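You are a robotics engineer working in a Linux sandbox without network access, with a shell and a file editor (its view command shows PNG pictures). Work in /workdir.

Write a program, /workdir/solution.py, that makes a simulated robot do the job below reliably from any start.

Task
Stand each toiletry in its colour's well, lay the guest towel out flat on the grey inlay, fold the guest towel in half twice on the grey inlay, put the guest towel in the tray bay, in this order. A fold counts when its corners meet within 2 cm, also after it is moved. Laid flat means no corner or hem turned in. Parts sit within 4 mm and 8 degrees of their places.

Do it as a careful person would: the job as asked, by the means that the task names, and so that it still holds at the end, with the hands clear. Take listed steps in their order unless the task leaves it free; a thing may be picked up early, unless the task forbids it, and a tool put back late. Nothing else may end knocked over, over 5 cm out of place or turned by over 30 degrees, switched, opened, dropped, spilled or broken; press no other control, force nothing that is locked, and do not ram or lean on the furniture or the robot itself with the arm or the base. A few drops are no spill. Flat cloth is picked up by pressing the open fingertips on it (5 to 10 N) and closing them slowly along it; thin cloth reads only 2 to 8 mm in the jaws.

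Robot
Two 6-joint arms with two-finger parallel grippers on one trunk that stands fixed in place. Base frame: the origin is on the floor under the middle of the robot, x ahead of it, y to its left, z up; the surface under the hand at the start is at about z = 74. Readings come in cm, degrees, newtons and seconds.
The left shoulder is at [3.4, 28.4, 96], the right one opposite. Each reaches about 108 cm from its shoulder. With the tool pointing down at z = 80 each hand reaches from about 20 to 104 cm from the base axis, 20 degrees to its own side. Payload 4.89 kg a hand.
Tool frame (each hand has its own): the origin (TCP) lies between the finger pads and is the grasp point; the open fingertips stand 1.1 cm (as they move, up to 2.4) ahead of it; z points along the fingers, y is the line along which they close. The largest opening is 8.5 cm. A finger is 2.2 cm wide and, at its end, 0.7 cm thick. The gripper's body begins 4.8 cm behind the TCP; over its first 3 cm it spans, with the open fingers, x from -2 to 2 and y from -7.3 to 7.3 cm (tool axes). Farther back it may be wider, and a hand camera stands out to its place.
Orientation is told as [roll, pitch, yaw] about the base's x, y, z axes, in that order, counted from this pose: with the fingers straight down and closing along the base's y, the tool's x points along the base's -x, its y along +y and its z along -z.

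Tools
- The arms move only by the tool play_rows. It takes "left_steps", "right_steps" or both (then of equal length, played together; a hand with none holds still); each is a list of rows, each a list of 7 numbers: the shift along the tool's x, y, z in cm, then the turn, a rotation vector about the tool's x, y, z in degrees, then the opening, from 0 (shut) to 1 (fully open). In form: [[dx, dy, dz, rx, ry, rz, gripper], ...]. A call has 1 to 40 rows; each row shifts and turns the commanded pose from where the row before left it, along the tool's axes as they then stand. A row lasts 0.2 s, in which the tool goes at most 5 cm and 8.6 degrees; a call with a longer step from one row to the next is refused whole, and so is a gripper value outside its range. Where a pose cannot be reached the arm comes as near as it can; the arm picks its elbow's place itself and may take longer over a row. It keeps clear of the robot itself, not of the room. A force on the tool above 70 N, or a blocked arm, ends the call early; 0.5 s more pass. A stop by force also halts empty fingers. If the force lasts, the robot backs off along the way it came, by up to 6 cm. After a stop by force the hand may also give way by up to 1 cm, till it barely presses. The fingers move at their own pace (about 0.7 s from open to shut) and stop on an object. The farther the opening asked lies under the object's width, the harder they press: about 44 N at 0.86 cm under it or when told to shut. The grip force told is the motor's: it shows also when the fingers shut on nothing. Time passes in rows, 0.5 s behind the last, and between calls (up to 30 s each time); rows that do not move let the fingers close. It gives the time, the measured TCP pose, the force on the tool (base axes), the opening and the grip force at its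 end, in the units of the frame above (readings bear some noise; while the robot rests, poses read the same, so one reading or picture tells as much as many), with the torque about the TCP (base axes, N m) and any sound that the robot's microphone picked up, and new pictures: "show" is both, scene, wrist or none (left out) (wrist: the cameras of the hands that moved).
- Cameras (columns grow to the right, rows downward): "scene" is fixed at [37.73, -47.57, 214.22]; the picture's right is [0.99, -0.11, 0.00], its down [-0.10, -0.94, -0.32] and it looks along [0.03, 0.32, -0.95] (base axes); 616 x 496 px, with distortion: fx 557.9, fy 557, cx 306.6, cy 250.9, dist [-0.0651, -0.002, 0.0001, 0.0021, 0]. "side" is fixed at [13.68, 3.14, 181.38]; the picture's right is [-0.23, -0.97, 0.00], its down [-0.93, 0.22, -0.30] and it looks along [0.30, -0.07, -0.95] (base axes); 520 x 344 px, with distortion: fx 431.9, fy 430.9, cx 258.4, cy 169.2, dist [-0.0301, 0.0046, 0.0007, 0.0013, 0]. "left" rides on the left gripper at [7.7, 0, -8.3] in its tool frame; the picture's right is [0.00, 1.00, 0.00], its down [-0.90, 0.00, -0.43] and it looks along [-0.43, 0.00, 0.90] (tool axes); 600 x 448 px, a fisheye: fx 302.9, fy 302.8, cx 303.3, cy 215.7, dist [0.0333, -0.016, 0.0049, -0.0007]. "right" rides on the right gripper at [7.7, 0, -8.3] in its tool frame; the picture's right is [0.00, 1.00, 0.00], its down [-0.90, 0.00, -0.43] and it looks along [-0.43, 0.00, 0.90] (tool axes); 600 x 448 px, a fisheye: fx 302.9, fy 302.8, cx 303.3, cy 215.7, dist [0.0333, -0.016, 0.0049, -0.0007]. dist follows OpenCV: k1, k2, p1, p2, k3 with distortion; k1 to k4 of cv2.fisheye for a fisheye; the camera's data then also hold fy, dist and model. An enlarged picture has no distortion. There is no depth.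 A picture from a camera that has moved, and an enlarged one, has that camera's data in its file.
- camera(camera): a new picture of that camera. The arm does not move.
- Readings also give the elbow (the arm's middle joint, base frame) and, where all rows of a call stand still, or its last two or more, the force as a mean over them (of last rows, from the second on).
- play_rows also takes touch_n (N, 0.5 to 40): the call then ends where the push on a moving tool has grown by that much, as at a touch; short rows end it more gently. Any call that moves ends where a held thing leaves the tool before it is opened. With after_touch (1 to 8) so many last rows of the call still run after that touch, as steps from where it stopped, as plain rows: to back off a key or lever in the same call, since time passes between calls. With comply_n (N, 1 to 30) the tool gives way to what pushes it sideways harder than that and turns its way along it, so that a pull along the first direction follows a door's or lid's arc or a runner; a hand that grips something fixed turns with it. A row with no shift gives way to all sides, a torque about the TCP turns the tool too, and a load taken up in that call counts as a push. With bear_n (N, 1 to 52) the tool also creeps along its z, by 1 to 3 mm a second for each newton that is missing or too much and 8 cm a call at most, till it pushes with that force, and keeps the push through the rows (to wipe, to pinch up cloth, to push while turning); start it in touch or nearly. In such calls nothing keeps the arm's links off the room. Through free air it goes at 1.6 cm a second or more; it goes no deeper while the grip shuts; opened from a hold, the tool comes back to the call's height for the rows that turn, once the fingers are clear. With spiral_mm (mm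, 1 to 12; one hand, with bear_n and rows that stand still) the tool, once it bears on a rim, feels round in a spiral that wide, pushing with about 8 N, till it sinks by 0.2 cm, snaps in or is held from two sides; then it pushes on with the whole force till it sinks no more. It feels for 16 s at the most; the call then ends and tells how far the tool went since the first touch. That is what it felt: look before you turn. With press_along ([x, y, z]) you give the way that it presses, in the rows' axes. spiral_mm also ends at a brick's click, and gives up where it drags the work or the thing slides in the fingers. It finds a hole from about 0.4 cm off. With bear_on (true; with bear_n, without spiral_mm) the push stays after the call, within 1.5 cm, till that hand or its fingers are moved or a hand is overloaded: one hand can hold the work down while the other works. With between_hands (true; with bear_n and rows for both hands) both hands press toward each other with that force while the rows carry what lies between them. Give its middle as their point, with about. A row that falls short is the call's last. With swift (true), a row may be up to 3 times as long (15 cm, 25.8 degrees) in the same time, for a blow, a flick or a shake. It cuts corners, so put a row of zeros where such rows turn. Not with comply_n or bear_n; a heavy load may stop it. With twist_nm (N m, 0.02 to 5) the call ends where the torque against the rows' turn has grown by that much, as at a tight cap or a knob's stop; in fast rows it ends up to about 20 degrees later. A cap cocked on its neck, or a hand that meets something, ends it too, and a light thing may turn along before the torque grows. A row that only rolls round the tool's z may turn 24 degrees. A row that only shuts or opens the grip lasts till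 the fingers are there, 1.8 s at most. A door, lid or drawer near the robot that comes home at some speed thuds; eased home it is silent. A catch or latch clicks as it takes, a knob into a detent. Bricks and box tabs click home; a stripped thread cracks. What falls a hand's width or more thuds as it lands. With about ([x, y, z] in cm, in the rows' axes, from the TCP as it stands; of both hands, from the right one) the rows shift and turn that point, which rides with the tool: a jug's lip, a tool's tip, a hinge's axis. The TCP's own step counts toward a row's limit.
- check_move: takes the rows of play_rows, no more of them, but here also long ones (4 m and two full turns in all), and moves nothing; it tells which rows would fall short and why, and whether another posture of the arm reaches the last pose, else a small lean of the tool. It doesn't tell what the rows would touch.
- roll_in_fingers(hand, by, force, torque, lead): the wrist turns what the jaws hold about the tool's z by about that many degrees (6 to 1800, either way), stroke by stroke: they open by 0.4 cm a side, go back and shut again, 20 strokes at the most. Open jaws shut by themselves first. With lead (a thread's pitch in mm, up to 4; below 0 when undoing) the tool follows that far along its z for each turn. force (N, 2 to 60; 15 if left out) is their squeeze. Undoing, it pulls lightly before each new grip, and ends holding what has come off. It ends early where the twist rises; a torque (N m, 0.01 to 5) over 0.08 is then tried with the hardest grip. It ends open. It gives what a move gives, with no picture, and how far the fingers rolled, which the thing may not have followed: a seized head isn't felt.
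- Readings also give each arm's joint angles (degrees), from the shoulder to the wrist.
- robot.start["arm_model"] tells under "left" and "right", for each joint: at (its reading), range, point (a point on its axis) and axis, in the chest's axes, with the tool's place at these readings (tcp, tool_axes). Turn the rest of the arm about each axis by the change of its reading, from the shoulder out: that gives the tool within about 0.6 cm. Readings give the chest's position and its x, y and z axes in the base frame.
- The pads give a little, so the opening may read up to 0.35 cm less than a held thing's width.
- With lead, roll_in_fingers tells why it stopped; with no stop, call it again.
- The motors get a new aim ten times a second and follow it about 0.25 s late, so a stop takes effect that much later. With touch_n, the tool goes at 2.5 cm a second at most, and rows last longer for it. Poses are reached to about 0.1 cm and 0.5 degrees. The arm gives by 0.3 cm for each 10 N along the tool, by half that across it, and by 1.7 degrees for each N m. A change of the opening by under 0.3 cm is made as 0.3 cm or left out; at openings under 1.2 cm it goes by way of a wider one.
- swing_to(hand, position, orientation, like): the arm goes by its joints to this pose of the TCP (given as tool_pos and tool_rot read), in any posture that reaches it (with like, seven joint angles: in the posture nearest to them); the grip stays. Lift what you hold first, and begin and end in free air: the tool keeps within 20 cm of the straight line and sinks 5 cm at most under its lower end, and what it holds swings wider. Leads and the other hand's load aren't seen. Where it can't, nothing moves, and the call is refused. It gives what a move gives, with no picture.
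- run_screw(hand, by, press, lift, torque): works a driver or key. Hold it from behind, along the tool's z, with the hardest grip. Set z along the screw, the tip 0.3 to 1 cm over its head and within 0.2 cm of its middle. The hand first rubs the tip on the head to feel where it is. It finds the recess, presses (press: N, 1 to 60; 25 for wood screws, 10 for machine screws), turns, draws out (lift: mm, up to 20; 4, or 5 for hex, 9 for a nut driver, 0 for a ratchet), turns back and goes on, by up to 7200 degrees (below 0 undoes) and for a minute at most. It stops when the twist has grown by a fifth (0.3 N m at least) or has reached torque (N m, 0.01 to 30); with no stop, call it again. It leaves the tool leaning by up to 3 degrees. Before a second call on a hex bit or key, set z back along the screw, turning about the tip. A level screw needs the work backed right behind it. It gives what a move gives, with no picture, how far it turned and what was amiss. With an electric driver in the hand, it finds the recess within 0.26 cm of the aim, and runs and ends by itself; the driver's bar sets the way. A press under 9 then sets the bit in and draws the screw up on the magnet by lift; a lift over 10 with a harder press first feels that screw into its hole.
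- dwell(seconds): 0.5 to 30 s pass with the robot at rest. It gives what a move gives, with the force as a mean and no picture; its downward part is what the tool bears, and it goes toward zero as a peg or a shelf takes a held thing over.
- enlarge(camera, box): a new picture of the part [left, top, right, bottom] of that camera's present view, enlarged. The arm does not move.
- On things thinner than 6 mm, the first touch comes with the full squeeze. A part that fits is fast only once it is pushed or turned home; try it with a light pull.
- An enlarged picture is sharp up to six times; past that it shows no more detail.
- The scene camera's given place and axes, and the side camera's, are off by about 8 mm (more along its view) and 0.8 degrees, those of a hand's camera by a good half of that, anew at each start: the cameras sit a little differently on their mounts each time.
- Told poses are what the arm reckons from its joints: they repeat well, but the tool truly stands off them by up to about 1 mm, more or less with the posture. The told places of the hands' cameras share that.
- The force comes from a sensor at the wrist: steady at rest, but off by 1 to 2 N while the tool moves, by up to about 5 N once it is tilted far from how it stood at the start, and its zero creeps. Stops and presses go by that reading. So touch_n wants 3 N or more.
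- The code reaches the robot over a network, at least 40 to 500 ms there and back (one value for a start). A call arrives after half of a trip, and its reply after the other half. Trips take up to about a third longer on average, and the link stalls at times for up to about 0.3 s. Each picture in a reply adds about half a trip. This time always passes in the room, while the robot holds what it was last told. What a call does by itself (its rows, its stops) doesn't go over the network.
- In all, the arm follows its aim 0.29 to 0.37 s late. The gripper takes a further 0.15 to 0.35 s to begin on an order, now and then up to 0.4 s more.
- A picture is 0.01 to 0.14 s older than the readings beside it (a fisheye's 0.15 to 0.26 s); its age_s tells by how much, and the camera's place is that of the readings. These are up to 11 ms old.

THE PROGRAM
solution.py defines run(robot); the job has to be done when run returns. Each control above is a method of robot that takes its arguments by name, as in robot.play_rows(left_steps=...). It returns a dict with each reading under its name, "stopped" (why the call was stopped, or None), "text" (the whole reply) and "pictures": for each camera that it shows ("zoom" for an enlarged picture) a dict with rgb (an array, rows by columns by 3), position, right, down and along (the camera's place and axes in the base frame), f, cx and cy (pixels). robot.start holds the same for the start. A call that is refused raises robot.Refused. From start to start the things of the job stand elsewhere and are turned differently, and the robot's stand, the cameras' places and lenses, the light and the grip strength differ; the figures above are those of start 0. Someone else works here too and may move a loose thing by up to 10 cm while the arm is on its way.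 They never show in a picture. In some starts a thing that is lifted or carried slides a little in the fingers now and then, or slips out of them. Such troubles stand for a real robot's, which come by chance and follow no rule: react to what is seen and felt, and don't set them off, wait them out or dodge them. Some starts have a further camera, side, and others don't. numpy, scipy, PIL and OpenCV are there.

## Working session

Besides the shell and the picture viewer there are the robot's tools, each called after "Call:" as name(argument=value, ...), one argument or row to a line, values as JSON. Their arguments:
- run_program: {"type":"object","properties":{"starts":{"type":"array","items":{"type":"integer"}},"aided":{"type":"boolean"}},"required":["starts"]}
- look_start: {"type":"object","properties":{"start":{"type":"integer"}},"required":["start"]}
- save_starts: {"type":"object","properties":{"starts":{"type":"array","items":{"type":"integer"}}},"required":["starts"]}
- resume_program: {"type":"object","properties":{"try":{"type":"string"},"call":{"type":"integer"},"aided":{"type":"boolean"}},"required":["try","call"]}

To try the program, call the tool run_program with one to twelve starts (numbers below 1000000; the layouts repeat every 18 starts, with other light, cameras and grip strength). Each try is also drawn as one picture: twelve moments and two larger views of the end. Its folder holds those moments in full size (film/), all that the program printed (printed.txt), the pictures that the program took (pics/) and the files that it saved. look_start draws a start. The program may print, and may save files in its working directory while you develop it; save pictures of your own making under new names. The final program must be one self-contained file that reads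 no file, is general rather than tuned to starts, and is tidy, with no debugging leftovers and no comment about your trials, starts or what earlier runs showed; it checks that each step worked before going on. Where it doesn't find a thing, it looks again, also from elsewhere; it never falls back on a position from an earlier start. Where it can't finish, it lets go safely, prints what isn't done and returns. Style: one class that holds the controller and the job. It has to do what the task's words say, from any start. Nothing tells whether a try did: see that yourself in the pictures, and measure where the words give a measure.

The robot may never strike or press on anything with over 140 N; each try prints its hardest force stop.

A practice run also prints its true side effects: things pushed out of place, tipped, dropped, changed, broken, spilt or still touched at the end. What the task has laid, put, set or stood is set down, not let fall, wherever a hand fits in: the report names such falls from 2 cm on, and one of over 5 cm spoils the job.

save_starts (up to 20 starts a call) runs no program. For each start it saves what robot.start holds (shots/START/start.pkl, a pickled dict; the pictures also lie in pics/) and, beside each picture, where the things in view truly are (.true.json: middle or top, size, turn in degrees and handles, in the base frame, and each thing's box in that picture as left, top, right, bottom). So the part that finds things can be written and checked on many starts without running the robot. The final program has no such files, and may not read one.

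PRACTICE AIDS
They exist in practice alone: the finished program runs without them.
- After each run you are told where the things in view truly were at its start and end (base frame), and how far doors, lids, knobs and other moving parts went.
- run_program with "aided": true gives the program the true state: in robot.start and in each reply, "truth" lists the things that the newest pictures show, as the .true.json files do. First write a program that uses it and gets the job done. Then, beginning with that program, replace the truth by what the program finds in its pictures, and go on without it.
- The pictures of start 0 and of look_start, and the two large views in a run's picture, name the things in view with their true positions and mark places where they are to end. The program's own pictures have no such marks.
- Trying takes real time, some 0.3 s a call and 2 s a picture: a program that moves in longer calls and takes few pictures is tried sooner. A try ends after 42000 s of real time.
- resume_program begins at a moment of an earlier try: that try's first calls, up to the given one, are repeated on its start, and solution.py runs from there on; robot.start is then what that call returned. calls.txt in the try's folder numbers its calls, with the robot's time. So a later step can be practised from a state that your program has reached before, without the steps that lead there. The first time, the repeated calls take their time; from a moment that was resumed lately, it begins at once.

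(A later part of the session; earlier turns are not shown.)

Call:
run_program(
  starts=[118,119,120,121,122,123,124,125,126,127,128,129],
)

```text
start 118: the program ran to its end; ended at 984 s after 400 calls; force stops 0; side effects: none; picture: runs/047_start118/film.png
truly, at the start (base frame, cm): bath oil flask middle [39.2, 23.8, 77.8], turned 52.0 degrees; mouthwash flask middle [69.6, 28.4, 78.4], turned -93.0 degrees; hand cream flask middle [60.9, 40.9, 75.3], turned -4.0 degrees; bath salts jar middle [68.9, 34.5, 77.7], turned -36.0 degrees; sun lotion flask middle [62.3, 33.4, 78.5], turned 111.0 degrees; lip balm pot middle [46.6, 24.8, 76.4], turned 54.0 degrees; guest towel middle [50.7, -1.1, 76.4], its own corners [[46.6, -1.6, 74.3], [60.2, -7.7, 74.3], [58.3, 5.3, 74.3], [34.9, -1.5, 74.3]], 25% lying open; grey inlay top [56.0, -1.0, 74.0], turned -90.0 degrees; tray bay top [55.0, -38.1, 74.6], turned -90.0 degrees; bath tray middle [55.0, -41.5, 75.1], turned -90.0 degrees; work board middle [57.3, 31.5, 74.4], turned -93.0 degrees; letter box door of flat 7 middle [66.2, -64.6, 100.7], turned to 0.0 degrees (shut 0.0, open 88.0); letter flap of flat 7 middle [66.2, -64.6, 104.0], turned to -0.0 degrees (shut 0.0, open 80.0); letter box door of flat 5 middle [66.2, -64.6, 113.2], turned to 0.0 degrees (shut 0.0, open 88.0); letter box lock of flat 7 middle [56.2, -66.0, 99.0], turned to 0.0 degrees (shut 0.0, open 90.0); letter box door of flat 8 middle [39.2, -64.6, 100.7], turned to 0.0 degrees (shut 0.0, open 88.0)
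truly, at the end (base frame, cm): bath oil flask middle [67.2, -50.2, 78.4], turned -53.0 degrees; mouthwash flask middle [62.3, -50.2, 78.1], turned -138.0 degrees; hand cream flask middle [57.4, -50.2, 78.0], turned 139.0 degrees; bath salts jar middle [52.5, -50.1, 77.4], turned -155.0 degrees; sun lotion flask middle [47.6, -50.1, 78.2], turned 21.0 degrees; lip balm pot middle [42.7, -50.0, 77.0], turned -141.0 degrees; guest towel middle [54.6, -38.8, 76.0], its own corners [[65.4, -31.8, 74.9], [64.0, -31.6, 75.5], [64.5, -32.2, 76.1], [65.3, -31.6, 76.7]], 24% lying open; grey inlay top [56.0, -1.0, 74.0], turned -90.0 degrees; tray bay top [55.0, -38.1, 74.6], turned -90.0 degrees; work board middle [57.3, 31.5, 74.4], turned -93.0 degrees; bath tray middle [55.0, -41.6, 75.1], turned -90.0 degrees; letter box lock of flat 7 middle [56.2, -66.0, 99.0], turned to 0.0 degrees (shut 0.0, open 90.0); letter box door of flat 8 middle [39.2, -64.6, 100.7], turned to 0.0 degrees (shut 0.0, open 88.0); letter flap of flat 8 middle [39.2, -64.6, 104.0], turned to -0.0 degrees (shut 0.0, open 80.0); letter box door of flat 7 middle [66.2, -64.6, 100.7], turned to 0.0 degrees (shut 0.0, open 88.0); letter flap of flat 7 middle [66.2, -64.6, 104.0], turned to -0.0 degrees (shut 0.0, open 80.0)
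truly, parts that move: letter box door of flat 7 turns from 0 (shut) to 88 (open) degrees: 0 at the start, 0 to 0 on the way, 0 at the end; letter flap of flat 7 turns from 0 (shut) to 80 (open) degrees: -0 at the start, -0 to -0 on the way, -0 at the end; letter box door of flat 5 turns from 0 (shut) to 88 (open) degrees: 0 at the start, 0 to 0 on the way, 0 at the end; letter box lock of flat 7 turns from 0 (shut) to 90 (open) degrees: 0 at the start, 0 to 0 on the way, 0 at the end; letter box door of flat 8 turns from 0 (shut) to 88 (open) degrees: 0 at the start, 0 to 0 on the way, 0 at the end; letter flap of flat 8 turns from 0 (shut) to 80 (open) degrees: -0 at the start, -0 to -0 on the way, -0 at the end; letter box door of flat 6 turns from 0 (shut) to 88 (open) degrees: 0 at the start, 0 to 0 on the way, 0 at the end; letter box lock of flat 8 turns from 0 (shut) to 90 (open) degrees: 0 at the start, 0 to 0 on the way, 0 at the end
The job is done.

start 119: the program ran to its end; ended at 1087 s after 504 calls; force stops 0; side effects: none; picture: runs/047_start119/film.png
truly, at the start (base frame, cm): bath oil flask middle [59.4, 16.1, 75.4], turned -5.0 degrees; mouthwash flask middle [55.5, 30.5, 78.4], turned 100.0 degrees; hand cream flask middle [50.8, 16.5, 75.3], turned 0.0 degrees; bath salts jar middle [66.3, 28.8, 77.7], turned -54.0 degrees; sun lotion flask middle [47.6, 27.6, 78.5], turned 155.0 degrees; lip balm pot middle [45.6, 15.9, 75.5], turned -179.0 degrees; guest towel middle [64.5, 0.3, 76.4], its own corners [[60.4, 0.3, 74.3], [72.1, -9.0, 74.3], [73.5, 3.2, 74.3], [48.8, 2.8, 74.3]], 27% lying open; grey inlay top [56.0, -6.0, 74.0], turned -90.0 degrees; tray bay top [55.0, -43.1, 74.6], turned -90.0 degrees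; work board middle [55.0, 25.5, 74.4], turned -90.0 degrees; bath tray middle [55.0, -46.5, 75.1], turned -90.0 degrees; letter box door of flat 7 middle [66.2, -69.6, 100.7], turned to 0.0 degrees (shut 0.0, open 88.0); letter flap of flat 7 middle [66.2, -69.6, 104.0], turned to -0.0 degrees (shut 0.0, open 80.0); letter box door of flat 5 middle [66.2, -69.6, 113.2], turned to 0.0 degrees (shut 0.0, open 88.0)
truly, at the end (base frame, cm): bath oil flask middle [67.2, -55.1, 78.4], turned -41.0 degrees; mouthwash flask middle [62.4, -55.1, 78.1], turned 70.0 degrees; hand cream flask middle [57.5, -55.2, 78.0], turned 79.0 degrees; bath salts jar middle [52.6, -55.2, 77.4], turned -99.0 degrees; sun lotion flask middle [47.7, -55.1, 78.2], turned 126.0 degrees; lip balm pot middle [42.8, -55.2, 77.0], turned -170.0 degrees; guest towel middle [55.3, -43.5, 75.8], its own corners [[66.4, -36.4, 75.9], [66.2, -37.6, 76.6], [66.0, -36.8, 74.9], [65.5, -36.7, 75.5]], 25% lying open; grey inlay top [56.0, -6.0, 74.0], turned -90.0 degrees; tray bay top [55.0, -43.1, 74.6], turned -90.0 degrees; work board middle [53.4, 24.6, 74.4], turned -90.0 degrees; bath tray middle [55.0, -46.5, 75.1], turned -90.0 degrees; letter box door of flat 8 middle [39.2, -69.6, 100.7], turned to 0.0 degrees (shut 0.0, open 88.0); letter flap of flat 8 middle [39.2, -69.6, 104.0], turned to -0.0 degrees (shut 0.0, open 80.0); letter box door of flat 7 middle [66.2, -69.6, 100.7], turned to 0.0 degrees (shut 0.0, open 88.0); letter flap of flat 7 middle [66.2, -69.6, 104.0], turned to -0.0 degrees (shut 0.0, open 80.0); letter box door of flat 6 middle [39.2, -69.6, 113.2], turned to 0.0 degrees (shut 0.0, open 88.0)
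truly, parts that move: letter box door of flat 7 turns from 0 (shut) to 88 (open) degrees: 0 at the start, 0 to 0 on the way, 0 at the end; letter flap of flat 7 turns from 0 (shut) to 80 (open) degrees: -0 at the start, -0 to -0 on the way, -0 at the end; letter box door of flat 5 turns from 0 (shut) to 88 (open) degrees: 0 at the start, 0 to 0 on the way, 0 at the end; letter box lock of flat 7 turns from 0 (shut) to 90 (open) degrees: 0 at the start, 0 to 0 on the way, 0 at the end; letter box door of flat 8 turns from 0 (shut) to 88 (open) degrees: 0 at the start, 0 to 0 on the way, 0 at the end; letter box lock of flat 5 turns from 0 (shut) to 90 (open) degrees: 0 at the start, 0 to 0 on the way, 0 at the end; letter flap of flat 8 turns from 0 (shut) to 80 (open) degrees: -0 at the start, -0 to -0 on the way, -0 at the end; letter box door of flat 6 turns from 0 (shut) to 88 (open) degrees: 0 at the start, 0 to 0 on the way, 0 at the end
lay_out: stopped in row 20 (left hand): the held thing left the tool; the commanded pose is now the measured one
see_to_towel: the corners do not meet after the first fold
The job is done.

start 120: the program ran to its end; ended at 1745 s after 827 calls; force stops 0; side effects: none; picture: runs/047_start120/film.png
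truly, at the start (base frame, cm): bath oil flask middle [66.5, 25.1, 78.7], turned -90.0 degrees; mouthwash flask middle [51.7, 21.4, 78.4], turned -152.0 degrees; hand cream flask middle [59.8, 16.6, 75.3], turned -180.0 degrees; bath salts jar middle [63.5, 30.2, 77.7], turned -176.0 degrees; sun lotion flask middle [79.5, 31.4, 75.2], turned -93.0 degrees; lip balm pot middle [48.6, 30.3, 77.3], turned -82.0 degrees; guest towel middle [57.5, -6.3, 76.4], its own corners [[53.6, -6.6, 74.3], [66.1, -13.9, 74.3], [69.0, -1.7, 74.3], [41.6, -5.1, 74.3]], 26% lying open; grey inlay top [61.0, -6.0, 74.0], turned -90.0 degrees; tray bay top [60.0, -43.1, 74.6], turned -90.0 degrees; work board middle [60.0, 25.5, 74.4], turned -90.0 degrees; bath tray middle [60.0, -46.5, 75.1], turned -90.0 degrees; letter box door of flat 7 middle [71.2, -69.6, 100.7], turned to 0.0 degrees (shut 0.0, open 88.0); letter flap of flat 7 middle [71.2, -69.6, 104.0], turned to -0.0 degrees (shut 0.0, open 80.0); letter box door of flat 5 middle [71.2, -69.6, 113.2], turned to 0.0 degrees (shut 0.0, open 88.0); letter box lock of flat 7 middle [61.2, -71.0, 99.0], turned to 0.0 degrees (shut 0.0, open 90.0); letter flap of flat 5 middle [71.2, -69.6, 116.5], turned to -0.0 degrees (shut 0.0, open 80.0)
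truly, at the end (base frame, cm): bath oil flask middle [72.3, -55.0, 78.4], turned 165.0 degrees; mouthwash flask middle [67.4, -55.0, 78.1], turned 149.0 degrees; hand cream flask middle [62.5, -55.0, 78.0], turned 161.0 degrees; bath salts jar middle [57.6, -55.1, 77.4], turned 65.0 degrees; sun lotion flask middle [52.7, -55.0, 78.2], turned -26.0 degrees; lip balm pot middle [47.7, -55.0, 77.0], turned 158.0 degrees; guest towel middle [59.7, -43.3, 75.9], its own corners [[70.2, -36.0, 75.5], [70.6, -36.7, 74.9], [70.1, -36.2, 76.6], [69.4, -35.8, 76.0]], 24% lying open; grey inlay top [61.0, -6.0, 74.0], turned -90.0 degrees; tray bay top [60.0, -43.1, 74.6], turned -90.0 degrees; work board middle [60.0, 25.5, 74.4], turned -90.0 degrees; bath tray middle [60.0, -46.5, 75.1], turned -90.0 degrees; letter box lock of flat 7 middle [61.2, -71.0, 99.0], turned to 0.0 degrees (shut 0.0, open 90.0); letter box door of flat 8 middle [44.2, -69.6, 100.7], turned to 0.0 degrees (shut 0.0, open 88.0); letter flap of flat 8 middle [44.2, -69.6, 104.0], turned to -0.0 degrees (shut 0.0, open 80.0); letter box door of flat 7 middle [71.2, -69.6, 100.7], turned to 0.0 degrees (shut 0.0, open 88.0); letter flap of flat 7 middle [71.2, -69.6, 104.0], turned to -0.0 degrees (shut 0.0, open 80.0)
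truly, parts that move: letter box door of flat 7 turns from 0 (shut) to 88 (open) degrees: 0 at the start, 0 to 0 on the way, 0 at the end; letter flap of flat 7 turns from 0 (shut) to 80 (open) degrees: -0 at the start, -0 to -0 on the way, -0 at the end; letter box door of flat 5 turns from 0 (shut) to 88 (open) degrees: 0 at the start, 0 to 0 on the way, 0 at the end; letter box lock of flat 7 turns from 0 (shut) to 90 (open) degrees: 0 at the start, 0 to 0 on the way, 0 at the end; letter flap of flat 5 turns from 0 (shut) to 80 (open) degrees: -0 at the start, -0 to -0 on the way, -0 at the end; letter box lock of flat 5 turns from 0 (shut) to 90 (open) degrees: 0 at the start, 0 to 0 on the way, 0 at the end; letter box door of flat 8 turns from 0 (shut) to 88 (open) degrees: 0 at the start, 0 to 0 on the way, 0 at the end; letter flap of flat 8 turns from 0 (shut) to 80 (open) degrees: -0 at the start, -0 to -0 on the way, -0 at the end
see_to_towel: the corners do not meet after the first fold
lay_out: the towel's opposite corners were not found
see_to_towel: the corners have parted on the way to the bay
lay_out: the towel shows no corner to take
The job is done.

start 121: the program ran to its end; ended at 2126 s after 825 calls; force stops 0; side effects: none; picture: runs/047_start121/film.png
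truly, at the start (base frame, cm): bath oil flask middle [44.8, 36.2, 75.4], turned -175.0 degrees; mouthwash flask middle [51.9, 22.7, 78.4], turned -85.0 degrees; hand cream flask middle [51.2, 32.5, 77.4], turned 152.0 degrees; bath salts jar middle [67.0, 30.7, 77.7], turned -124.0 degrees; sun lotion flask middle [43.4, 22.7, 78.5], turned -84.0 degrees; lip balm pot middle [47.1, 15.4, 75.5], turned 1.0 degrees; guest towel middle [53.7, 1.0, 76.3], its own corners [[49.7, 0.7, 74.3], [62.3, -6.8, 74.3], [65.1, 6.3, 74.3], [38.0, 1.9, 74.3]], 26% lying open; grey inlay top [56.0, -6.0, 74.0], turned -90.0 degrees; tray bay top [55.0, -43.1, 74.6], turned -90.0 degrees; work board middle [53.7, 25.7, 74.4], turned -86.0 degrees; bath tray middle [55.0, -46.5, 75.1], turned -90.0 degrees
truly, at the end (base frame, cm): bath oil flask middle [67.3, -55.0, 78.4], turned 165.0 degrees; mouthwash flask middle [62.3, -55.0, 78.1], turned -175.0 degrees; hand cream flask middle [57.4, -55.0, 78.0], turned 137.0 degrees; bath salts jar middle [52.6, -55.0, 77.4], turned -154.0 degrees; sun lotion flask middle [47.7, -55.1, 78.2], turned -143.0 degrees; lip balm pot middle [42.8, -55.0, 77.0], turned -24.0 degrees; guest towel middle [55.4, -43.3, 75.9], its own corners [[65.7, -36.8, 76.8], [65.9, -35.3, 75.6], [66.3, -36.4, 75.5], [65.8, -36.5, 75.0]], 26% lying open; grey inlay top [56.0, -6.0, 74.0], turned -90.0 degrees; tray bay top [55.0, -43.1, 74.6], turned -90.0 degrees; work board middle [53.8, 25.7, 74.4], turned -86.0 degrees; bath tray middle [55.0, -46.5, 75.1], turned -90.0 degrees; letter box lock of flat 7 middle [56.2, -71.0, 99.0], turned to 0.0 degrees (shut 0.0, open 90.0); letter box door of flat 8 middle [39.2, -69.6, 100.7], turned to 0.0 degrees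 (shut 0.0, open 88.0); letter flap of flat 8 middle [39.2, -69.6, 104.0], turned to -0.0 degrees (shut 0.0, open 80.0); letter box door of flat 7 middle [66.2, -69.6, 100.7], turned to 0.0 degrees (shut 0.0, open 88.0); letter flap of flat 7 middle [66.2, -69.6, 104.0], turned to -0.0 degrees (shut 0.0, open 80.0)
truly, parts that move: letter box door of flat 8 turns from 0 (shut) to 88 (open) degrees: 0 at the start, 0 to 0 on the way, 0 at the end; letter flap of flat 8 turns from 0 (shut) to 80 (open) degrees: -0 at the start, -0 to -0 on the way, -0 at the end; letter box door of flat 6 turns from 0 (shut) to 88 (open) degrees: 0 at the start, 0 to 0 on the way, 0 at the end; letter box door of flat 7 turns from 0 (shut) to 88 (open) degrees: 0 at the start, 0 to 0 on the way, 0 at the end; letter box lock of flat 8 turns from 0 (shut) to 90 (open) degrees: 0 at the start, 0 to 0 on the way, 0 at the end; letter box lock of flat 7 turns from 0 (shut) to 90 (open) degrees: 0 at the start, 0 to 0 on the way, 0 at the end; letter flap of flat 7 turns from 0 (shut) to 80 (open) degrees: -0 at the start, -0 to -0 on the way, -0 at the end
see_to_towel: the corners do not meet after the second fold
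see_to_towel: the corners have parted on the way to the bay
see_to_towel: the corners do not meet after the first fold
The job is done.

start 122: the program ran to its end; ended at 830 s after 382 calls; force stops 0; side effects: none; picture: runs/047_start122/film.png
truly, at the start (base frame, cm): bath oil flask middle [41.2, 34.3, 78.7], turned 163.0 degrees; mouthwash flask middle [70.8, 19.2, 75.6], turned 7.0 degrees; hand cream flask middle [47.6, 34.4, 78.3], turned -76.0 degrees; bath salts jar middle [58.1, 34.9, 77.7], turned 0.0 degrees; sun lotion flask middle [54.1, 27.2, 78.5], turned -11.0 degrees; lip balm pot middle [43.2, 27.1, 77.3], turned 103.0 degrees; guest towel middle [57.4, 9.4, 76.3], its own corners [[53.4, 8.6, 74.3], [66.7, 2.4, 74.3], [66.3, 13.2, 74.3], [41.6, 8.6, 74.3]], 27% lying open; grey inlay top [56.0, -1.0, 74.0], turned -90.0 degrees; tray bay top [55.0, -38.1, 74.6], turned -90.0 degrees; work board middle [55.3, 31.8, 74.4], turned -92.0 degrees; bath tray middle [55.0, -41.5, 75.1], turned -90.0 degrees; letter box door of flat 7 middle [66.2, -64.6, 100.7], turned to 0.0 degrees (shut 0.0, open 88.0)
truly, at the end (base frame, cm): bath oil flask middle [67.3, -49.9, 78.4], turned 28.0 degrees; mouthwash flask middle [62.2, -49.9, 78.1], turned -78.0 degrees; hand cream flask middle [57.5, -50.1, 78.0], turned 179.0 degrees; bath salts jar middle [52.5, -50.0, 77.4], turned -120.0 degrees; sun lotion flask middle [47.7, -49.9, 78.2], turned -86.0 degrees; lip balm pot middle [42.7, -49.9, 77.0], turned -2.0 degrees; guest towel middle [55.2, -38.0, 75.9], its own corners [[65.5, -31.0, 76.0], [65.8, -32.3, 77.9], [66.0, -31.6, 75.0], [65.6, -31.1, 75.4]], 25% lying open; grey inlay top [56.0, -1.0, 74.0],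 turned -90.0 degrees; tray bay top [55.0, -38.0, 74.6], turned -90.0 degrees; work board middle [55.3, 31.8, 74.4], turned -92.0 degrees; bath tray middle [55.0, -41.5, 75.1], turned -90.0 degrees; letter box lock of flat 7 middle [56.2, -66.0, 99.0], turned to 0.0 degrees (shut 0.0, open 90.0); letter box door of flat 8 middle [39.2, -64.6, 100.7], turned to 0.0 degrees (shut 0.0, open 88.0); letter box door of flat 7 middle [66.2, -64.6, 100.7], turned to 0.0 degrees (shut 0.0, open 88.0); letter flap of flat 7 middle [66.2, -64.6, 104.0], turned to -0.0 degrees (shut 0.0, open 80.0); letter box door of flat 6 middle [39.2, -64.6, 113.2], turned to 0.0 degrees (shut 0.0, open 88.0)
truly, parts that move: letter box door of flat 7 turns from 0 (shut) to 88 (open) degrees: 0 at the start, 0 to 0 on the way, 0 at the end; letter box door of flat 6 turns from 0 (shut) to 88 (open) degrees: 0 at the start, 0 to 0 on the way, 0 at the end; letter box lock of flat 7 turns from 0 (shut) to 90 (open) degrees: 0 at the start, 0 to 0 on the way, 0 at the end; letter box door of flat 8 turns from 0 (shut) to 88 (open) degrees: 0 at the start, 0 to 0 on the way, 0 at the end; letter flap of flat 7 turns from 0 (shut) to 80 (open) degrees: -0 at the start, -0 to -0 on the way, -0 at the end
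lay_out: stopped in row 17 (left hand): the held thing left the tool; the commanded pose is now the measured one
The job is done.

start 123: the program ran to its end; ended at 3498 s after 1467 calls; force stops 0; side effects: none; picture: runs/047_start123/film.png
truly, at the start (base frame, cm): bath oil flask middle [51.4, 32.5, 78.7], turned 138.0 degrees; mouthwash flask middle [80.4, 21.9, 75.6], turned 80.0 degrees; hand cream flask middle [58.1, 23.4, 78.3], turned 123.0 degrees; bath salts jar middle [68.0, 36.0, 75.8], turned 166.0 degrees; sun lotion flask middle [59.3, 32.5, 78.5], turned -13.0 degrees; lip balm pot middle [47.4, 27.6, 77.3], turned -84.0 degrees; guest towel middle [58.0, 0.7, 76.3], its own corners [[53.9, 0.1, 74.3], [67.1, -6.5, 74.3], [66.8, 4.1, 74.3], [42.0, 0.6, 74.3]], 27% lying open; grey inlay top [61.0, -6.0, 74.0], turned -90.0 degrees; tray bay top [60.0, -43.1, 74.6], turned -90.0 degrees; work board middle [61.4, 27.1, 74.4], turned -101.0 degrees; bath tray middle [60.0, -46.5, 75.1], turned -90.0 degrees
truly, at the end (base frame, cm): bath oil flask middle [72.2, -55.0, 78.4], turned -42.0 degrees; mouthwash flask middle [67.3, -54.9, 78.1], turned -131.0 degrees; hand cream flask middle [62.4, -55.0, 78.0], turned 34.0 degrees; bath salts jar middle [57.6, -54.9, 77.4], turned -109.0 degrees; sun lotion flask middle [52.5, -55.0, 78.2], turned -148.0 degrees; lip balm pot middle [47.7, -54.9, 77.0], turned -175.0 degrees; guest towel middle [60.2, -43.2, 75.8], its own corners [[70.6, -35.3, 75.4], [69.9, -35.4, 74.9], [69.9, -36.2, 76.8], [70.2, -34.4, 75.8]], 26% lying open; grey inlay top [61.0, -6.0, 74.0], turned -90.0 degrees; tray bay top [60.0, -43.0, 74.6], turned -90.0 degrees; work board middle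 [61.4, 27.1, 74.4], turned -101.0 degrees; bath tray middle [60.0, -46.5, 75.1], turned -90.0 degrees; letter box lock of flat 7 middle [61.2, -71.0, 99.0], turned to 0.0 degrees (shut 0.0, open 90.0); letter box door of flat 8 middle [44.2, -69.6, 100.7], turned to 0.0 degrees (shut 0.0, open 88.0); letter flap of flat 8 middle [44.2, -69.6, 104.0], turned to -0.0 degrees (shut 0.0, open 80.0); letter box door of flat 7 middle [71.2, -69.6, 100.7], turned to 0.0 degrees (shut 0.0, open 88.0); letter flap of flat 7 middle [71.2, -69.6, 104.0], turned to -0.0 degrees (shut 0.0, open 80.0)
truly, parts that move: letter box door of flat 7 turns from 0 (shut) to 88 (open) degrees: 0 at the start, 0 to 0 on the way, 0 at the end; letter box lock of flat 7 turns from 0 (shut) to 90 (open) degrees: 0 at the start, 0 to 0 on the way, 0 at the end; letter box door of flat 8 turns from 0 (shut) to 88 (open) degrees: 0 at the start, 0 to 0 on the way, 0 at the end; letter flap of flat 8 turns from 0 (shut) to 80 (open) degrees: -0 at the start, -0 to -0 on the way, -0 at the end; letter box door of flat 6 turns from 0 (shut) to 88 (open) degrees: 0 at the start, 0 to 0 on the way, 0 at the end; letter flap of flat 6 turns from 0 (shut) to 80 (open) degrees: -0 at the start, -0 to -0 on the way, -0 at the end; letter box lock of flat 8 turns from 0 (shut) to 90 (open) degrees: 0 at the start, 0 to 0 on the way, 0 at the end; letter flap of flat 7 turns from 0 (shut) to 80 (open) degrees: -0 at the start, -0 to -0 on the way, -0 at the end
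see_to_towel: the corners do not meet after the first fold
pinch: the right hand has no good hold of the towel
lay_out: the towel shows no corner to take
see_to_towel: the corners do not meet after the first fold
pinch: the left hand has no good hold of the towel
see_to_towel: the corners have parted on the way to the bay
lay_out: the towel shows no corner to take
lay_out: the right hand has no good hold of the towel
see_to_towel: the corners do not meet after the second fold
see_to_towel: the corners do not meet after the second fold
lay_out: the towel's opposite corners were not found
The job is done.

start 124: the program ran to its end; ended at 790 s after 374 calls; force stops 0; side effects: none; picture: runs/047_start124/film.png
truly, at the start (base frame, cm): bath oil flask middle [57.5, 35.6, 78.7], turned -165.0 degrees; mouthwash flask middle [52.6, 28.6, 78.4], turned 116.0 degrees; hand cream flask middle [41.0, 26.2, 78.3], turned 13.0 degrees; bath salts jar middle [66.3, 36.1, 77.7], turned -14.0 degrees; sun lotion flask middle [50.6, 34.5, 78.5], turned -21.0 degrees; lip balm pot middle [42.7, 40.2, 75.5], turned 3.0 degrees; guest towel middle [62.9, 2.2, 76.4], its own corners [[58.9, 2.3, 74.3], [71.0, -5.9, 74.3], [74.4, 7.1, 74.3], [47.3, 3.6, 74.3]], 26% lying open; grey inlay top [56.0, -1.0, 74.0], turned -90.0 degrees; tray bay top [55.0, -38.1, 74.6], turned -90.0 degrees; work board middle [55.1, 30.5, 74.4], turned -89.0 degrees; bath tray middle [55.0, -41.5, 75.1], turned -90.0 degrees
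truly, at the end (base frame, cm): bath oil flask middle [67.3, -50.1, 78.4], turned 44.0 degrees; mouthwash flask middle [62.4, -50.1, 78.1], turned 10.0 degrees; hand cream flask middle [57.6, -50.1, 78.0], turned -78.0 degrees; bath salts jar middle [52.5, -50.1, 77.4], turned -147.0 degrees; sun lotion flask middle [47.7, -50.1, 78.2], turned -126.0 degrees; lip balm pot middle [42.7, -50.1, 77.0], turned -34.0 degrees; guest towel middle [55.2, -38.2, 75.8], its own corners [[66.2, -31.7, 74.9], [65.6, -31.4, 75.4], [66.0, -31.2, 76.0], [66.0, -32.5, 77.6]], 25% lying open; grey inlay top [56.0, -1.0, 74.0], turned -90.0 degrees; tray bay top [55.0, -38.1, 74.6], turned -90.0 degrees; work board middle [55.1, 30.5, 74.4], turned -89.0 degrees; bath tray middle [55.0, -41.5, 75.1], turned -90.0 degrees; letter box lock of flat 7 middle [56.2, -66.0, 99.0], turned to 0.0 degrees (shut 0.0, open 90.0); letter box door of flat 8 middle [39.2, -64.6, 100.7], turned to 0.0 degrees (shut 0.0, open 88.0); letter box door of flat 7 middle [66.2, -64.6, 100.7], turned to 0.0 degrees (shut 0.0, open 88.0); letter flap of flat 7 middle [66.2, -64.6, 104.0], turned to -0.0 degrees (shut 0.0, open 80.0); letter box door of flat 6 middle [39.2, -64.6, 113.2], turned to 0.0 degrees (shut 0.0, open 88.0)
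truly, parts that move: letter box door of flat 8 turns from 0 (shut) to 88 (open) degrees: 0 at the start, 0 to 0 on the way, 0 at the end; letter box door of flat 6 turns from 0 (shut) to 88 (open) degrees: 0 at the start, 0 to 0 on the way, 0 at the end; letter box door of flat 7 turns from 0 (shut) to 88 (open) degrees: 0 at the start, 0 to 0 on the way, 0 at the end; letter box lock of flat 7 turns from 0 (shut) to 90 (open) degrees: 0 at the start, 0 to 0 on the way, 0 at the end; letter flap of flat 7 turns from 0 (shut) to 80 (open) degrees: -0 at the start, -0 to -0 on the way, -0 at the end
The job is done.

start 125: the program ran to its end; ended at 2477 s after 1067 calls; force stops 0; side effects: none; picture: runs/047_start125/film.png
truly, at the start (base frame, cm): bath oil flask middle [40.8, 29.7, 78.7], turned 164.0 degrees; mouthwash flask middle [58.1, 20.9, 75.6], turned 3.0 degrees; hand cream flask middle [68.7, 24.2, 77.4], turned -141.0 degrees; bath salts jar middle [58.3, 41.3, 75.8], turned -177.0 degrees; sun lotion flask middle [52.1, 27.4, 78.5], turned 25.0 degrees; lip balm pot middle [46.1, 20.9, 75.5], turned 0.0 degrees; guest towel middle [56.3, -2.6, 76.2], its own corners [[52.2, -1.5, 74.3], [62.2, -12.7, 74.3], [69.2, -0.1, 74.3], [41.4, 2.0, 74.3]], 27% lying open; grey inlay top [56.0, -1.0, 74.0], turned -90.0 degrees; tray bay top [55.0, -38.1, 74.6], turned -90.0 degrees; work board middle [54.2, 30.7, 74.4], turned -87.0 degrees; bath tray middle [55.0, -41.5, 75.1], turned -90.0 degrees; letter box door of flat 7 middle [66.2, -64.6, 100.7], turned to 0.0 degrees (shut 0.0, open 88.0); letter flap of flat 7 middle [66.2, -64.6, 104.0], turned to -0.0 degrees (shut 0.0, open 80.0); letter box door of flat 8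 middle [39.2, -64.6, 100.7], turned to 0.0 degrees (shut 0.0, open 88.0); letter flap of flat 8 middle [39.2, -64.6, 104.0], turned to -0.0 degrees (shut 0.0, open 80.0); letter box door of flat 6 middle [39.2, -64.6, 113.2], turned to 0.0 degrees (shut 0.0, open 88.0)
truly, at the end (base frame, cm): bath oil flask middle [67.2, -50.0, 78.4], turned 47.0 degrees; mouthwash flask middle [62.4, -50.0, 78.1], turned 45.0 degrees; hand cream flask middle [57.5, -50.1, 78.0], turned 128.0 degrees; bath salts jar middle [52.6, -50.0, 77.4], turned -131.0 degrees; sun lotion flask middle [47.6, -50.1, 78.2], turned -51.0 degrees; lip balm pot middle [42.8, -50.2, 77.0], turned -30.0 degrees; guest towel middle [54.8, -38.3, 75.8], its own corners [[65.1, -31.8, 76.7], [64.8, -30.0, 75.6], [65.5, -30.8, 75.4], [64.8, -30.9, 74.9]], 26% lying open; grey inlay top [56.0, -1.0, 74.0], turned -90.0 degrees; tray bay top [55.0, -38.1, 74.6], turned -90.0 degrees; work board middle [54.2, 30.7, 74.4], turned -87.0 degrees; bath tray middle [55.0, -41.6, 75.1], turned -90.0 degrees; letter box lock of flat 7 middle [56.2, -66.0, 99.0], turned to 0.0 degrees (shut 0.0, open 90.0); letter box door of flat 8 middle [39.2, -64.6, 100.7], turned to 0.0 degrees (shut 0.0, open 88.0); letter flap of flat 8 middle [39.2, -64.6, 104.0], turned to -0.0 degrees (shut 0.0, open 80.0); letter box door of flat 7 middle [66.2, -64.6, 100.7], turned to 0.0 degrees (shut 0.0, open 88.0); letter flap of flat 7 middle [66.2, -64.6, 104.0], turned to -0.0 degrees (shut 0.0, open 80.0)
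truly, parts that move: letter box door of flat 7 turns from 0 (shut) to 88 (open) degrees: 0 at the start, 0 to 0 on the way, 0 at the end; letter flap of flat 7 turns from 0 (shut) to 80 (open) degrees: -0 at the start, -0 to -0 on the way, -0 at the end; letter box door of flat 8 turns from 0 (shut) to 88 (open) degrees: 0 at the start, 0 to 0 on the way, 0 at the end; letter flap of flat 8 turns from 0 (shut) to 80 (open) degrees: -0 at the start, -0 to -0 on the way, -0 at the end; letter box door of flat 6 turns from 0 (shut) to 88 (open) degrees: 0 at the start, 0 to 0 on the way, 0 at the end; letter box lock of flat 8 turns from 0 (shut) to 90 (open) degrees: 0 at the start, 0 to 0 on the way, 0 at the end; letter box lock of flat 7 turns from 0 (shut) to 90 (open) degrees: 0 at the start, 0 to 0 on the way, 0 at the end
advance_a_toiletry: stopped in row 5 (left hand): the held thing left the tool; the commanded pose is now the measured one
advance_a_toiletry: stopped in row 6 (right hand): the held thing left the tool; the commanded pose is now the measured one
see_to_towel: the corners do not meet after the second fold
lay_out: the towel's opposite corners were not found
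pinch: the left hand has no good hold of the towel
pinch: the left hand has no good hold of the towel
see_to_towel: the corners do not meet after the second fold
see_to_towel: the corners do not meet after the second fold
The job is done.

start 126: the program ran to its end; ended at 786 s after 366 calls; force stops 0; side effects: none; picture: runs/047_start126/film.png
truly, at the start (base frame, cm): bath oil flask middle [52.5, 32.1, 78.7], turned 101.0 degrees; mouthwash flask middle [40.3, 25.9, 78.4], turned -7.0 degrees; hand cream flask middle [57.9, 37.6, 75.3], turned 169.0 degrees; bath salts jar middle [60.8, 25.8, 77.7], turned -121.0 degrees; sun lotion flask middle [71.9, 33.4, 75.2], turned -48.0 degrees; lip balm pot middle [47.9, 25.9, 77.3], turned -119.0 degrees; guest towel middle [65.1, -3.7, 76.3], its own corners [[61.4, -2.0, 74.3], [70.0, -14.5, 74.3], [75.3, -4.3, 74.3], [50.8, 3.0, 74.3]], 27% lying open; grey inlay top [56.0, -1.0, 74.0], turned -90.0 degrees; tray bay top [55.0, -38.1, 74.6], turned -90.0 degrees; work board middle [53.7, 27.9, 74.4], turned -100.0 degrees; bath tray middle [55.0, -41.5, 75.1], turned -90.0 degrees; letter flap of flat 7 middle [66.2, -64.6, 104.0], turned to -0.0 degrees (shut 0.0, open 80.0); letter box door of flat 7 middle [66.2, -64.6, 100.7], turned to 0.0 degrees (shut 0.0, open 88.0); letter box door of flat 5 middle [66.2, -64.6, 113.2], turned to 0.0 degrees (shut 0.0, open 88.0); letter box lock of flat 7 middle [56.2, -66.0, 99.0], turned to 0.0 degrees (shut 0.0, open 90.0); letter flap of flat 8 middle [39.2, -64.6, 104.0], turned to -0.0 degrees (shut 0.0, open 80.0)
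truly, at the end (base frame, cm): bath oil flask middle [67.3, -49.9, 78.4], turned -21.0 degrees; mouthwash flask middle [62.3, -49.9, 78.1], turned -98.0 degrees; hand cream flask middle [57.5, -50.0, 78.0], turned -41.0 degrees; bath salts jar middle [52.5, -49.9, 77.4], turned 148.0 degrees; sun lotion flask middle [47.6, -50.0, 78.2], turned 132.0 degrees; lip balm pot middle [42.7, -50.1, 77.0], turned 45.0 degrees; guest towel middle [54.5, -38.0, 75.8], its own corners [[64.0, -30.4, 76.7], [64.4, -29.3, 76.3], [64.3, -29.7, 75.4], [63.9, -30.6, 74.9]], 26% lying open; grey inlay top [56.0, -1.0, 74.0], turned -90.0 degrees; tray bay top [55.0, -38.1, 74.6], turned -90.0 degrees; work board middle [53.4, 28.1, 74.4], turned -101.0 degrees; bath tray middle [55.0, -41.5, 75.1], turned -90.0 degrees; letter box lock of flat 7 middle [56.2, -66.0, 99.0], turned to 0.0 degrees (shut 0.0, open 90.0); letter box door of flat 8 middle [39.2, -64.6, 100.7], turned to 0.0 degrees (shut 0.0, open 88.0); letter flap of flat 8 middle [39.2, -64.6, 104.0], turned to -0.0 degrees (shut 0.0, open 80.0); letter box door of flat 7 middle [66.2, -64.6, 100.7], turned to 0.0 degrees (shut 0.0, open 88.0); letter flap of flat 7 middle [66.2, -64.6, 104.0], turned to -0.0 degrees (shut 0.0, open 80.0)
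truly, parts that move: letter flap of flat 7 turns from 0 (shut) to 80 (open) degrees: -0 at the start, -0 to -0 on the way, -0 at the end; letter box door of flat 7 turns from 0 (shut) to 88 (open) degrees: 0 at the start, 0 to 0 on the way, 0 at the end; letter box door of flat 5 turns from 0 (shut) to 88 (open) degrees: 0 at the start, 0 to 0 on the way, 0 at the end; letter box lock of flat 7 turns from 0 (shut) to 90 (open) degrees: 0 at the start, 0 to 0 on the way, 0 at the end; letter flap of flat 8 turns from 0 (shut) to 80 (open) degrees: -0 at the start, -0 to -0 on the way, -0 at the end; letter box door of flat 8 turns from 0 (shut) to 88 (open) degrees: 0 at the start, 0 to 0 on the way, 0 at the end
The job is done.

start 127: the program ran to its end; ended at 810 s after 380 calls; force stops 0; side effects: none; picture: runs/047_start127/film.png
truly, at the start (base frame, cm): bath oil flask middle [47.9, 33.9, 78.7], turned -41.0 degrees; mouthwash flask middle [67.3, 19.0, 75.6], turned 177.0 degrees; hand cream flask middle [52.9, 21.6, 75.3], turned 0.0 degrees; bath salts jar middle [59.6, 35.8, 77.7], turned 21.0 degrees; sun lotion flask middle [68.3, 34.6, 78.5], turned -67.0 degrees; lip balm pot middle [40.7, 21.4, 75.5], turned 175.0 degrees; guest towel middle [60.8, 4.8, 76.4], its own corners [[56.9, 4.8, 74.3], [69.0, -3.5, 74.3], [69.6, 9.5, 74.3], [45.2, 7.0, 74.3]], 26% lying open; grey inlay top [56.0, -1.0, 74.0], turned -90.0 degrees; tray bay top [55.0, -38.1, 74.6], turned -90.0 degrees; work board middle [54.2, 30.5, 74.4], turned -90.0 degrees; bath tray middle [55.0, -41.5, 75.1], turned -90.0 degrees; letter box door of flat 7 middle [66.2, -64.6, 100.7], turned to 0.0 degrees (shut 0.0, open 88.0); letter box door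 of flat 8 middle [39.2, -64.6, 100.7], turned to 0.0 degrees (shut 0.0, open 88.0); letter flap of flat 8 middle [39.2, -64.6, 104.0], turned to -0.0 degrees (shut 0.0, open 80.0); letter box door of flat 6 middle [39.2, -64.6, 113.2], turned to 0.0 degrees (shut 0.0, open 88.0)
truly, at the end (base frame, cm): bath oil flask middle [67.3, -49.8, 78.4], turned -177.0 degrees; mouthwash flask middle [62.4, -49.9, 78.1], turned -108.0 degrees; hand cream flask middle [57.4, -50.0, 78.0], turned 74.0 degrees; bath salts jar middle [52.5, -50.0, 77.4], turned -109.0 degrees; sun lotion flask middle [47.7, -49.9, 78.2], turned -173.0 degrees; lip balm pot middle [42.8, -50.0, 77.0], turned 153.0 degrees; guest towel middle [54.8, -38.3, 75.8], its own corners [[65.7, -31.5, 74.9], [65.2, -31.4, 75.5], [65.8, -31.3, 76.0], [65.6, -32.3, 76.8]], 26% lying open; grey inlay top [56.0, -1.0, 74.0], turned -90.0 degrees; tray bay top [55.0, -38.0, 74.6], turned -90.0 degrees; work board middle [54.2, 30.5, 74.4], turned -90.0 degrees; bath tray middle [55.0, -41.5, 75.1], turned -90.0 degrees; letter box door of flat 8 middle [39.2, -64.6, 100.7], turned to 0.0 degrees (shut 0.0, open 88.0); letter flap of flat 8 middle [39.2, -64.6, 104.0], turned to -0.0 degrees (shut 0.0, open 80.0); letter box door of flat 7 middle [66.2, -64.6, 100.7], turned to 0.0 degrees (shut 0.0, open 88.0); letter flap of flat 7 middle [66.2, -64.6, 104.0], turned to -0.0 degrees (shut 0.0, open 80.0); letter box door of flat 6 middle [39.2, -64.6, 113.2], turned to 0.0 degrees (shut 0.0, open 88.0)
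truly, parts that move: letter box door of flat 7 turns from 0 (shut) to 88 (open) degrees: 0 at the start, 0 to 0 on the way, 0 at the end; letter box door of flat 8 turns from 0 (shut) to 88 (open) degrees: 0 at the start, 0 to 0 on the way, 0 at the end; letter flap of flat 8 turns from 0 (shut) to 80 (open) degrees: -0 at the start, -0 to -0 on the way, -0 at the end; letter box door of flat 6 turns from 0 (shut) to 88 (open) degrees: 0 at the start, 0 to 0 on the way, 0 at the end; letter box lock of flat 8 turns from 0 (shut) to 90 (open) degrees: 0 at the start, 0 to 0 on the way, 0 at the end; letter box lock of flat 7 turns from 0 (shut) to 90 (open) degrees: 0 at the start, 0 to 0 on the way, 0 at the end; letter flap of flat 7 turns from 0 (shut) to 80 (open) degrees: -0 at the start, -0 to -0 on the way, -0 at the end
advance_a_toiletry: stopped in row 5 (left hand): the held thing left the tool; the commanded pose is now the measured one
The job is done.

start 128: the program ran to its end; ended at 2824 s after 1163 calls; force stops 0; side effects: none; picture: runs/047_start128/film.png
truly, at the start (base frame, cm): bath oil flask middle [56.0, 27.8, 78.7], turned -174.0 degrees; mouthwash flask middle [67.4, 32.8, 78.4], turned -118.0 degrees; hand cream flask middle [39.6, 27.2, 78.3], turned -12.0 degrees; bath salts jar middle [56.2, 39.4, 75.8], turned 8.0 degrees; sun lotion flask middle [50.9, 25.7, 78.5], turned 34.0 degrees; lip balm pot middle [51.3, 33.1, 77.3], turned 25.0 degrees; guest towel middle [54.6, 2.7, 76.2], its own corners [[50.7, 2.4, 74.3], [63.6, -4.8, 74.3], [65.9, 8.3, 74.3], [38.7, 3.6, 74.3]], 26% lying open; grey inlay top [56.0, -1.0, 74.0], turned -90.0 degrees; tray bay top [55.0, -38.1, 74.6], turned -90.0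 degrees; bath tray middle [55.0, -41.5, 75.1], turned -90.0 degrees; work board middle [53.8, 28.8, 74.4], turned -86.0 degrees; letter box door of flat 7 middle [66.2, -64.6, 100.7], turned to 0.0 degrees (shut 0.0, open 88.0); letter flap of flat 7 middle [66.2, -64.6, 104.0], turned to -0.0 degrees (shut 0.0, open 80.0); letter box door of flat 8 middle [39.2, -64.6, 100.7], turned to 0.0 degrees (shut 0.0, open 88.0); letter flap of flat 8 middle [39.2, -64.6, 104.0], turned to -0.0 degrees (shut 0.0, open 80.0); letter box door of flat 6 middle [39.2, -64.6, 113.2], turned to 0.0 degrees (shut 0.0, open 88.0)
truly, at the end (base frame, cm): bath oil flask middle [67.3, -50.0, 78.4], turned 66.0 degrees; mouthwash flask middle [62.4, -49.9, 78.1], turned 153.0 degrees; hand cream flask middle [57.5, -50.0, 78.0], turned -102.0 degrees; bath salts jar middle [52.6, -49.9, 77.4], turned 25.0 degrees; sun lotion flask middle [47.6, -50.0, 78.2], turned -41.0 degrees; lip balm pot middle [42.8, -49.9, 77.0], turned -80.0 degrees; guest towel middle [55.3, -38.2, 75.9], its own corners [[66.2, -32.2, 76.1], [66.0, -32.5, 78.0], [66.3, -31.3, 74.9], [65.7, -31.1, 75.7]], 25% lying open; grey inlay top [56.0, -1.0, 74.0], turned -90.0 degrees; tray bay top [55.0, -38.1, 74.6], turned -90.0 degrees; work board middle [53.8, 28.8, 74.4], turned -86.0 degrees; bath tray middle [55.0, -41.5, 75.1], turned -90.0 degrees; letter box lock of flat 7 middle [56.2, -66.0, 99.0], turned to 0.0 degrees (shut 0.0, open 90.0); letter box door of flat 8 middle [39.2, -64.6, 100.7], turned to 0.0 degrees (shut 0.0, open 88.0); letter flap of flat 8 middle [39.2, -64.6, 104.0], turned to -0.0 degrees (shut 0.0, open 80.0); letter box door of flat 7 middle [66.2, -64.6, 100.7], turned to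 0.0 degrees (shut 0.0, open 88.0); letter flap of flat 7 middle [66.2, -64.6, 104.0], turned to -0.0 degrees (shut 0.0, open 80.0)
truly, parts that move: letter box door of flat 7 turns from 0 (shut) to 88 (open) degrees: 0 at the start, 0 to 0 on the way, 0 at the end; letter flap of flat 7 turns from 0 (shut) to 80 (open) degrees: -0 at the start, -0 to -0 on the way, -0 at the end; letter box door of flat 8 turns from 0 (shut) to 88 (open) degrees: 0 at the start, 0 to 0 on the way, 0 at the end; letter flap of flat 8 turns from 0 (shut) to 80 (open) degrees: -0 at the start, -0 to -0 on the way, -0 at the end; letter box door of flat 6 turns from 0 (shut) to 88 (open) degrees: 0 at the start, 0 to 0 on the way, 0 at the end; letter box lock of flat 8 turns from 0 (shut) to 90 (open) degrees: 0 at the start, 0 to 0 on the way, 0 at the end; letter box lock of flat 6 turns from 0 (shut) to 90 (open) degrees: 0 at the start, 0 to 0 on the way, 0 at the end; letter box lock of flat 7 turns from 0 (shut) to 90 (open) degrees: 0 at the start, 0 to 0 on the way, 0 at the end
lay_out: the towel shows no corner to take
see_to_towel: the corners do not meet after the second fold
lay_out: the towel shows no corner to take
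see_to_towel: the corners have parted on the way to the bay
lay_out: the towel shows no corner to take
see_to_towel: the corners have parted on the way to the bay
The job is done.

start 129: the program ran to its end; ended at 2173 s after 942 calls; force stops 0; side effects: none; picture: runs/047_start129/film.png
truly, at the start (base frame, cm): bath oil flask middle [58.7, 24.2, 75.4], turned -177.0 degrees; mouthwash flask middle [71.2, 24.3, 75.6], turned 0.0 degrees; hand cream flask middle [51.2, 34.6, 78.3], turned 51.0 degrees; bath salts jar middle [40.9, 39.1, 75.8], turned 90.0 degrees; sun lotion flask middle [50.0, 30.0, 78.5], turned -163.0 degrees; lip balm pot middle [59.4, 37.9, 77.3], turned -34.0 degrees; guest towel middle [63.6, 3.6, 76.4], its own corners [[59.4, 3.4, 74.3], [71.5, -4.9, 74.3], [73.5, 6.3, 74.3], [47.8, 4.5, 74.3]], 27% lying open; grey inlay top [61.0, 4.0, 74.0], turned -90.0 degrees; tray bay top [60.0, -33.1, 74.6], turned -90.0 degrees; bath tray middle [60.0, -36.5, 75.1], turned -90.0 degrees; letter box door of flat 7 middle [71.2, -59.6, 100.7], turned to 0.0 degrees (shut 0.0, open 88.0); letter flap of flat 7 middle [71.2, -59.6, 104.0], turned to -0.0 degrees (shut 0.0, open 80.0); letter box door of flat 5 middle [71.2, -59.6, 113.2], turned to 0.0 degrees (shut 0.0, open 88.0); work board middle [60.5, 34.8, 74.4], turned -90.0 degrees; letter box door of flat 8 middle [44.2, -59.6, 100.7], turned to 0.0 degrees (shut 0.0, open 88.0); letter flap of flat 8 middle [44.2, -59.6, 104.0], turned to -0.0 degrees (shut 0.0, open 80.0)
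truly, at the end (base frame, cm): bath oil flask middle [72.4, -45.2, 78.4], turned 73.0 degrees; mouthwash flask middle [67.5, -45.3, 78.1], turned 65.0 degrees; hand cream flask middle [62.6, -45.3, 78.0], turned -85.0 degrees; bath salts jar middle [57.8, -45.3, 77.4], turned 71.0 degrees; sun lotion flask middle [52.8, -45.3, 78.2], turned 93.0 degrees; lip balm pot middle [47.9, -45.3, 77.0], turned -154.0 degrees; guest towel middle [60.3, -33.2, 75.8], its own corners [[70.6, -26.3, 74.9], [70.8, -25.6, 75.9], [70.1, -25.0, 76.0], [70.5, -26.4, 77.6]], 25% lying open; grey inlay top [61.0, 4.0, 74.0], turned -90.0 degrees; tray bay top [60.2, -33.2, 74.6], turned -90.0 degrees; work board middle [60.5, 34.8, 74.4], turned -90.0 degrees; bath tray middle [60.2, -36.7, 75.1], turned -90.0 degrees; letter box lock of flat 7 middle [61.2, -61.0, 99.0], turned to 0.0 degrees (shut 0.0, open 90.0); letter box door of flat 8 middle [44.2, -59.6, 100.7], turned to 0.0 degrees (shut 0.0, open 88.0); letter flap of flat 8 middle [44.2, -59.6, 104.0], turned to -0.0 degrees (shut 0.0, open 80.0); letter box door of flat 7 middle [71.2, -59.6, 100.7], turned to 0.0 degrees (shut 0.0, open 88.0); letter flap of flat 7 middle [71.2, -59.6, 104.0], turned to -0.0 degrees (shut 0.0, open 80.0)
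truly, parts that move: letter box door of flat 7 turns from 0 (shut) to 88 (open) degrees: 0 at the start, 0 to 0 on the way, 0 at the end; letter flap of flat 7 turns from 0 (shut) to 80 (open) degrees: -0 at the start, -0 to -0 on the way, -0 at the end; letter box door of flat 5 turns from 0 (shut) to 88 (open) degrees: 0 at the start, 0 to 0 on the way, 0 at the end; letter box door of flat 8 turns from 0 (shut) to 88 (open) degrees: 0 at the start, 0 to 0 on the way, 0 at the end; letter flap of flat 8 turns from 0 (shut) to 80 (open) degrees: -0 at the start, -0 to -0 on the way, -0 at the end; letter box door of flat 6 turns from 0 (shut) to 88 (open) degrees: 0 at the start, 0 to 0 on the way, 0 at the end; letter box lock of flat 7 turns from 0 (shut) to 90 (open) degrees: 0 at the start, 0 to 0 on the way, 0 at the end
advance_a_toiletry: the blue toiletry is not where it was
see_to_towel: the corners do not meet after the first fold
lay_out: the towel's opposite corners were not found
see_to_towel: the corners do not meet after the second fold
The job is done.
```

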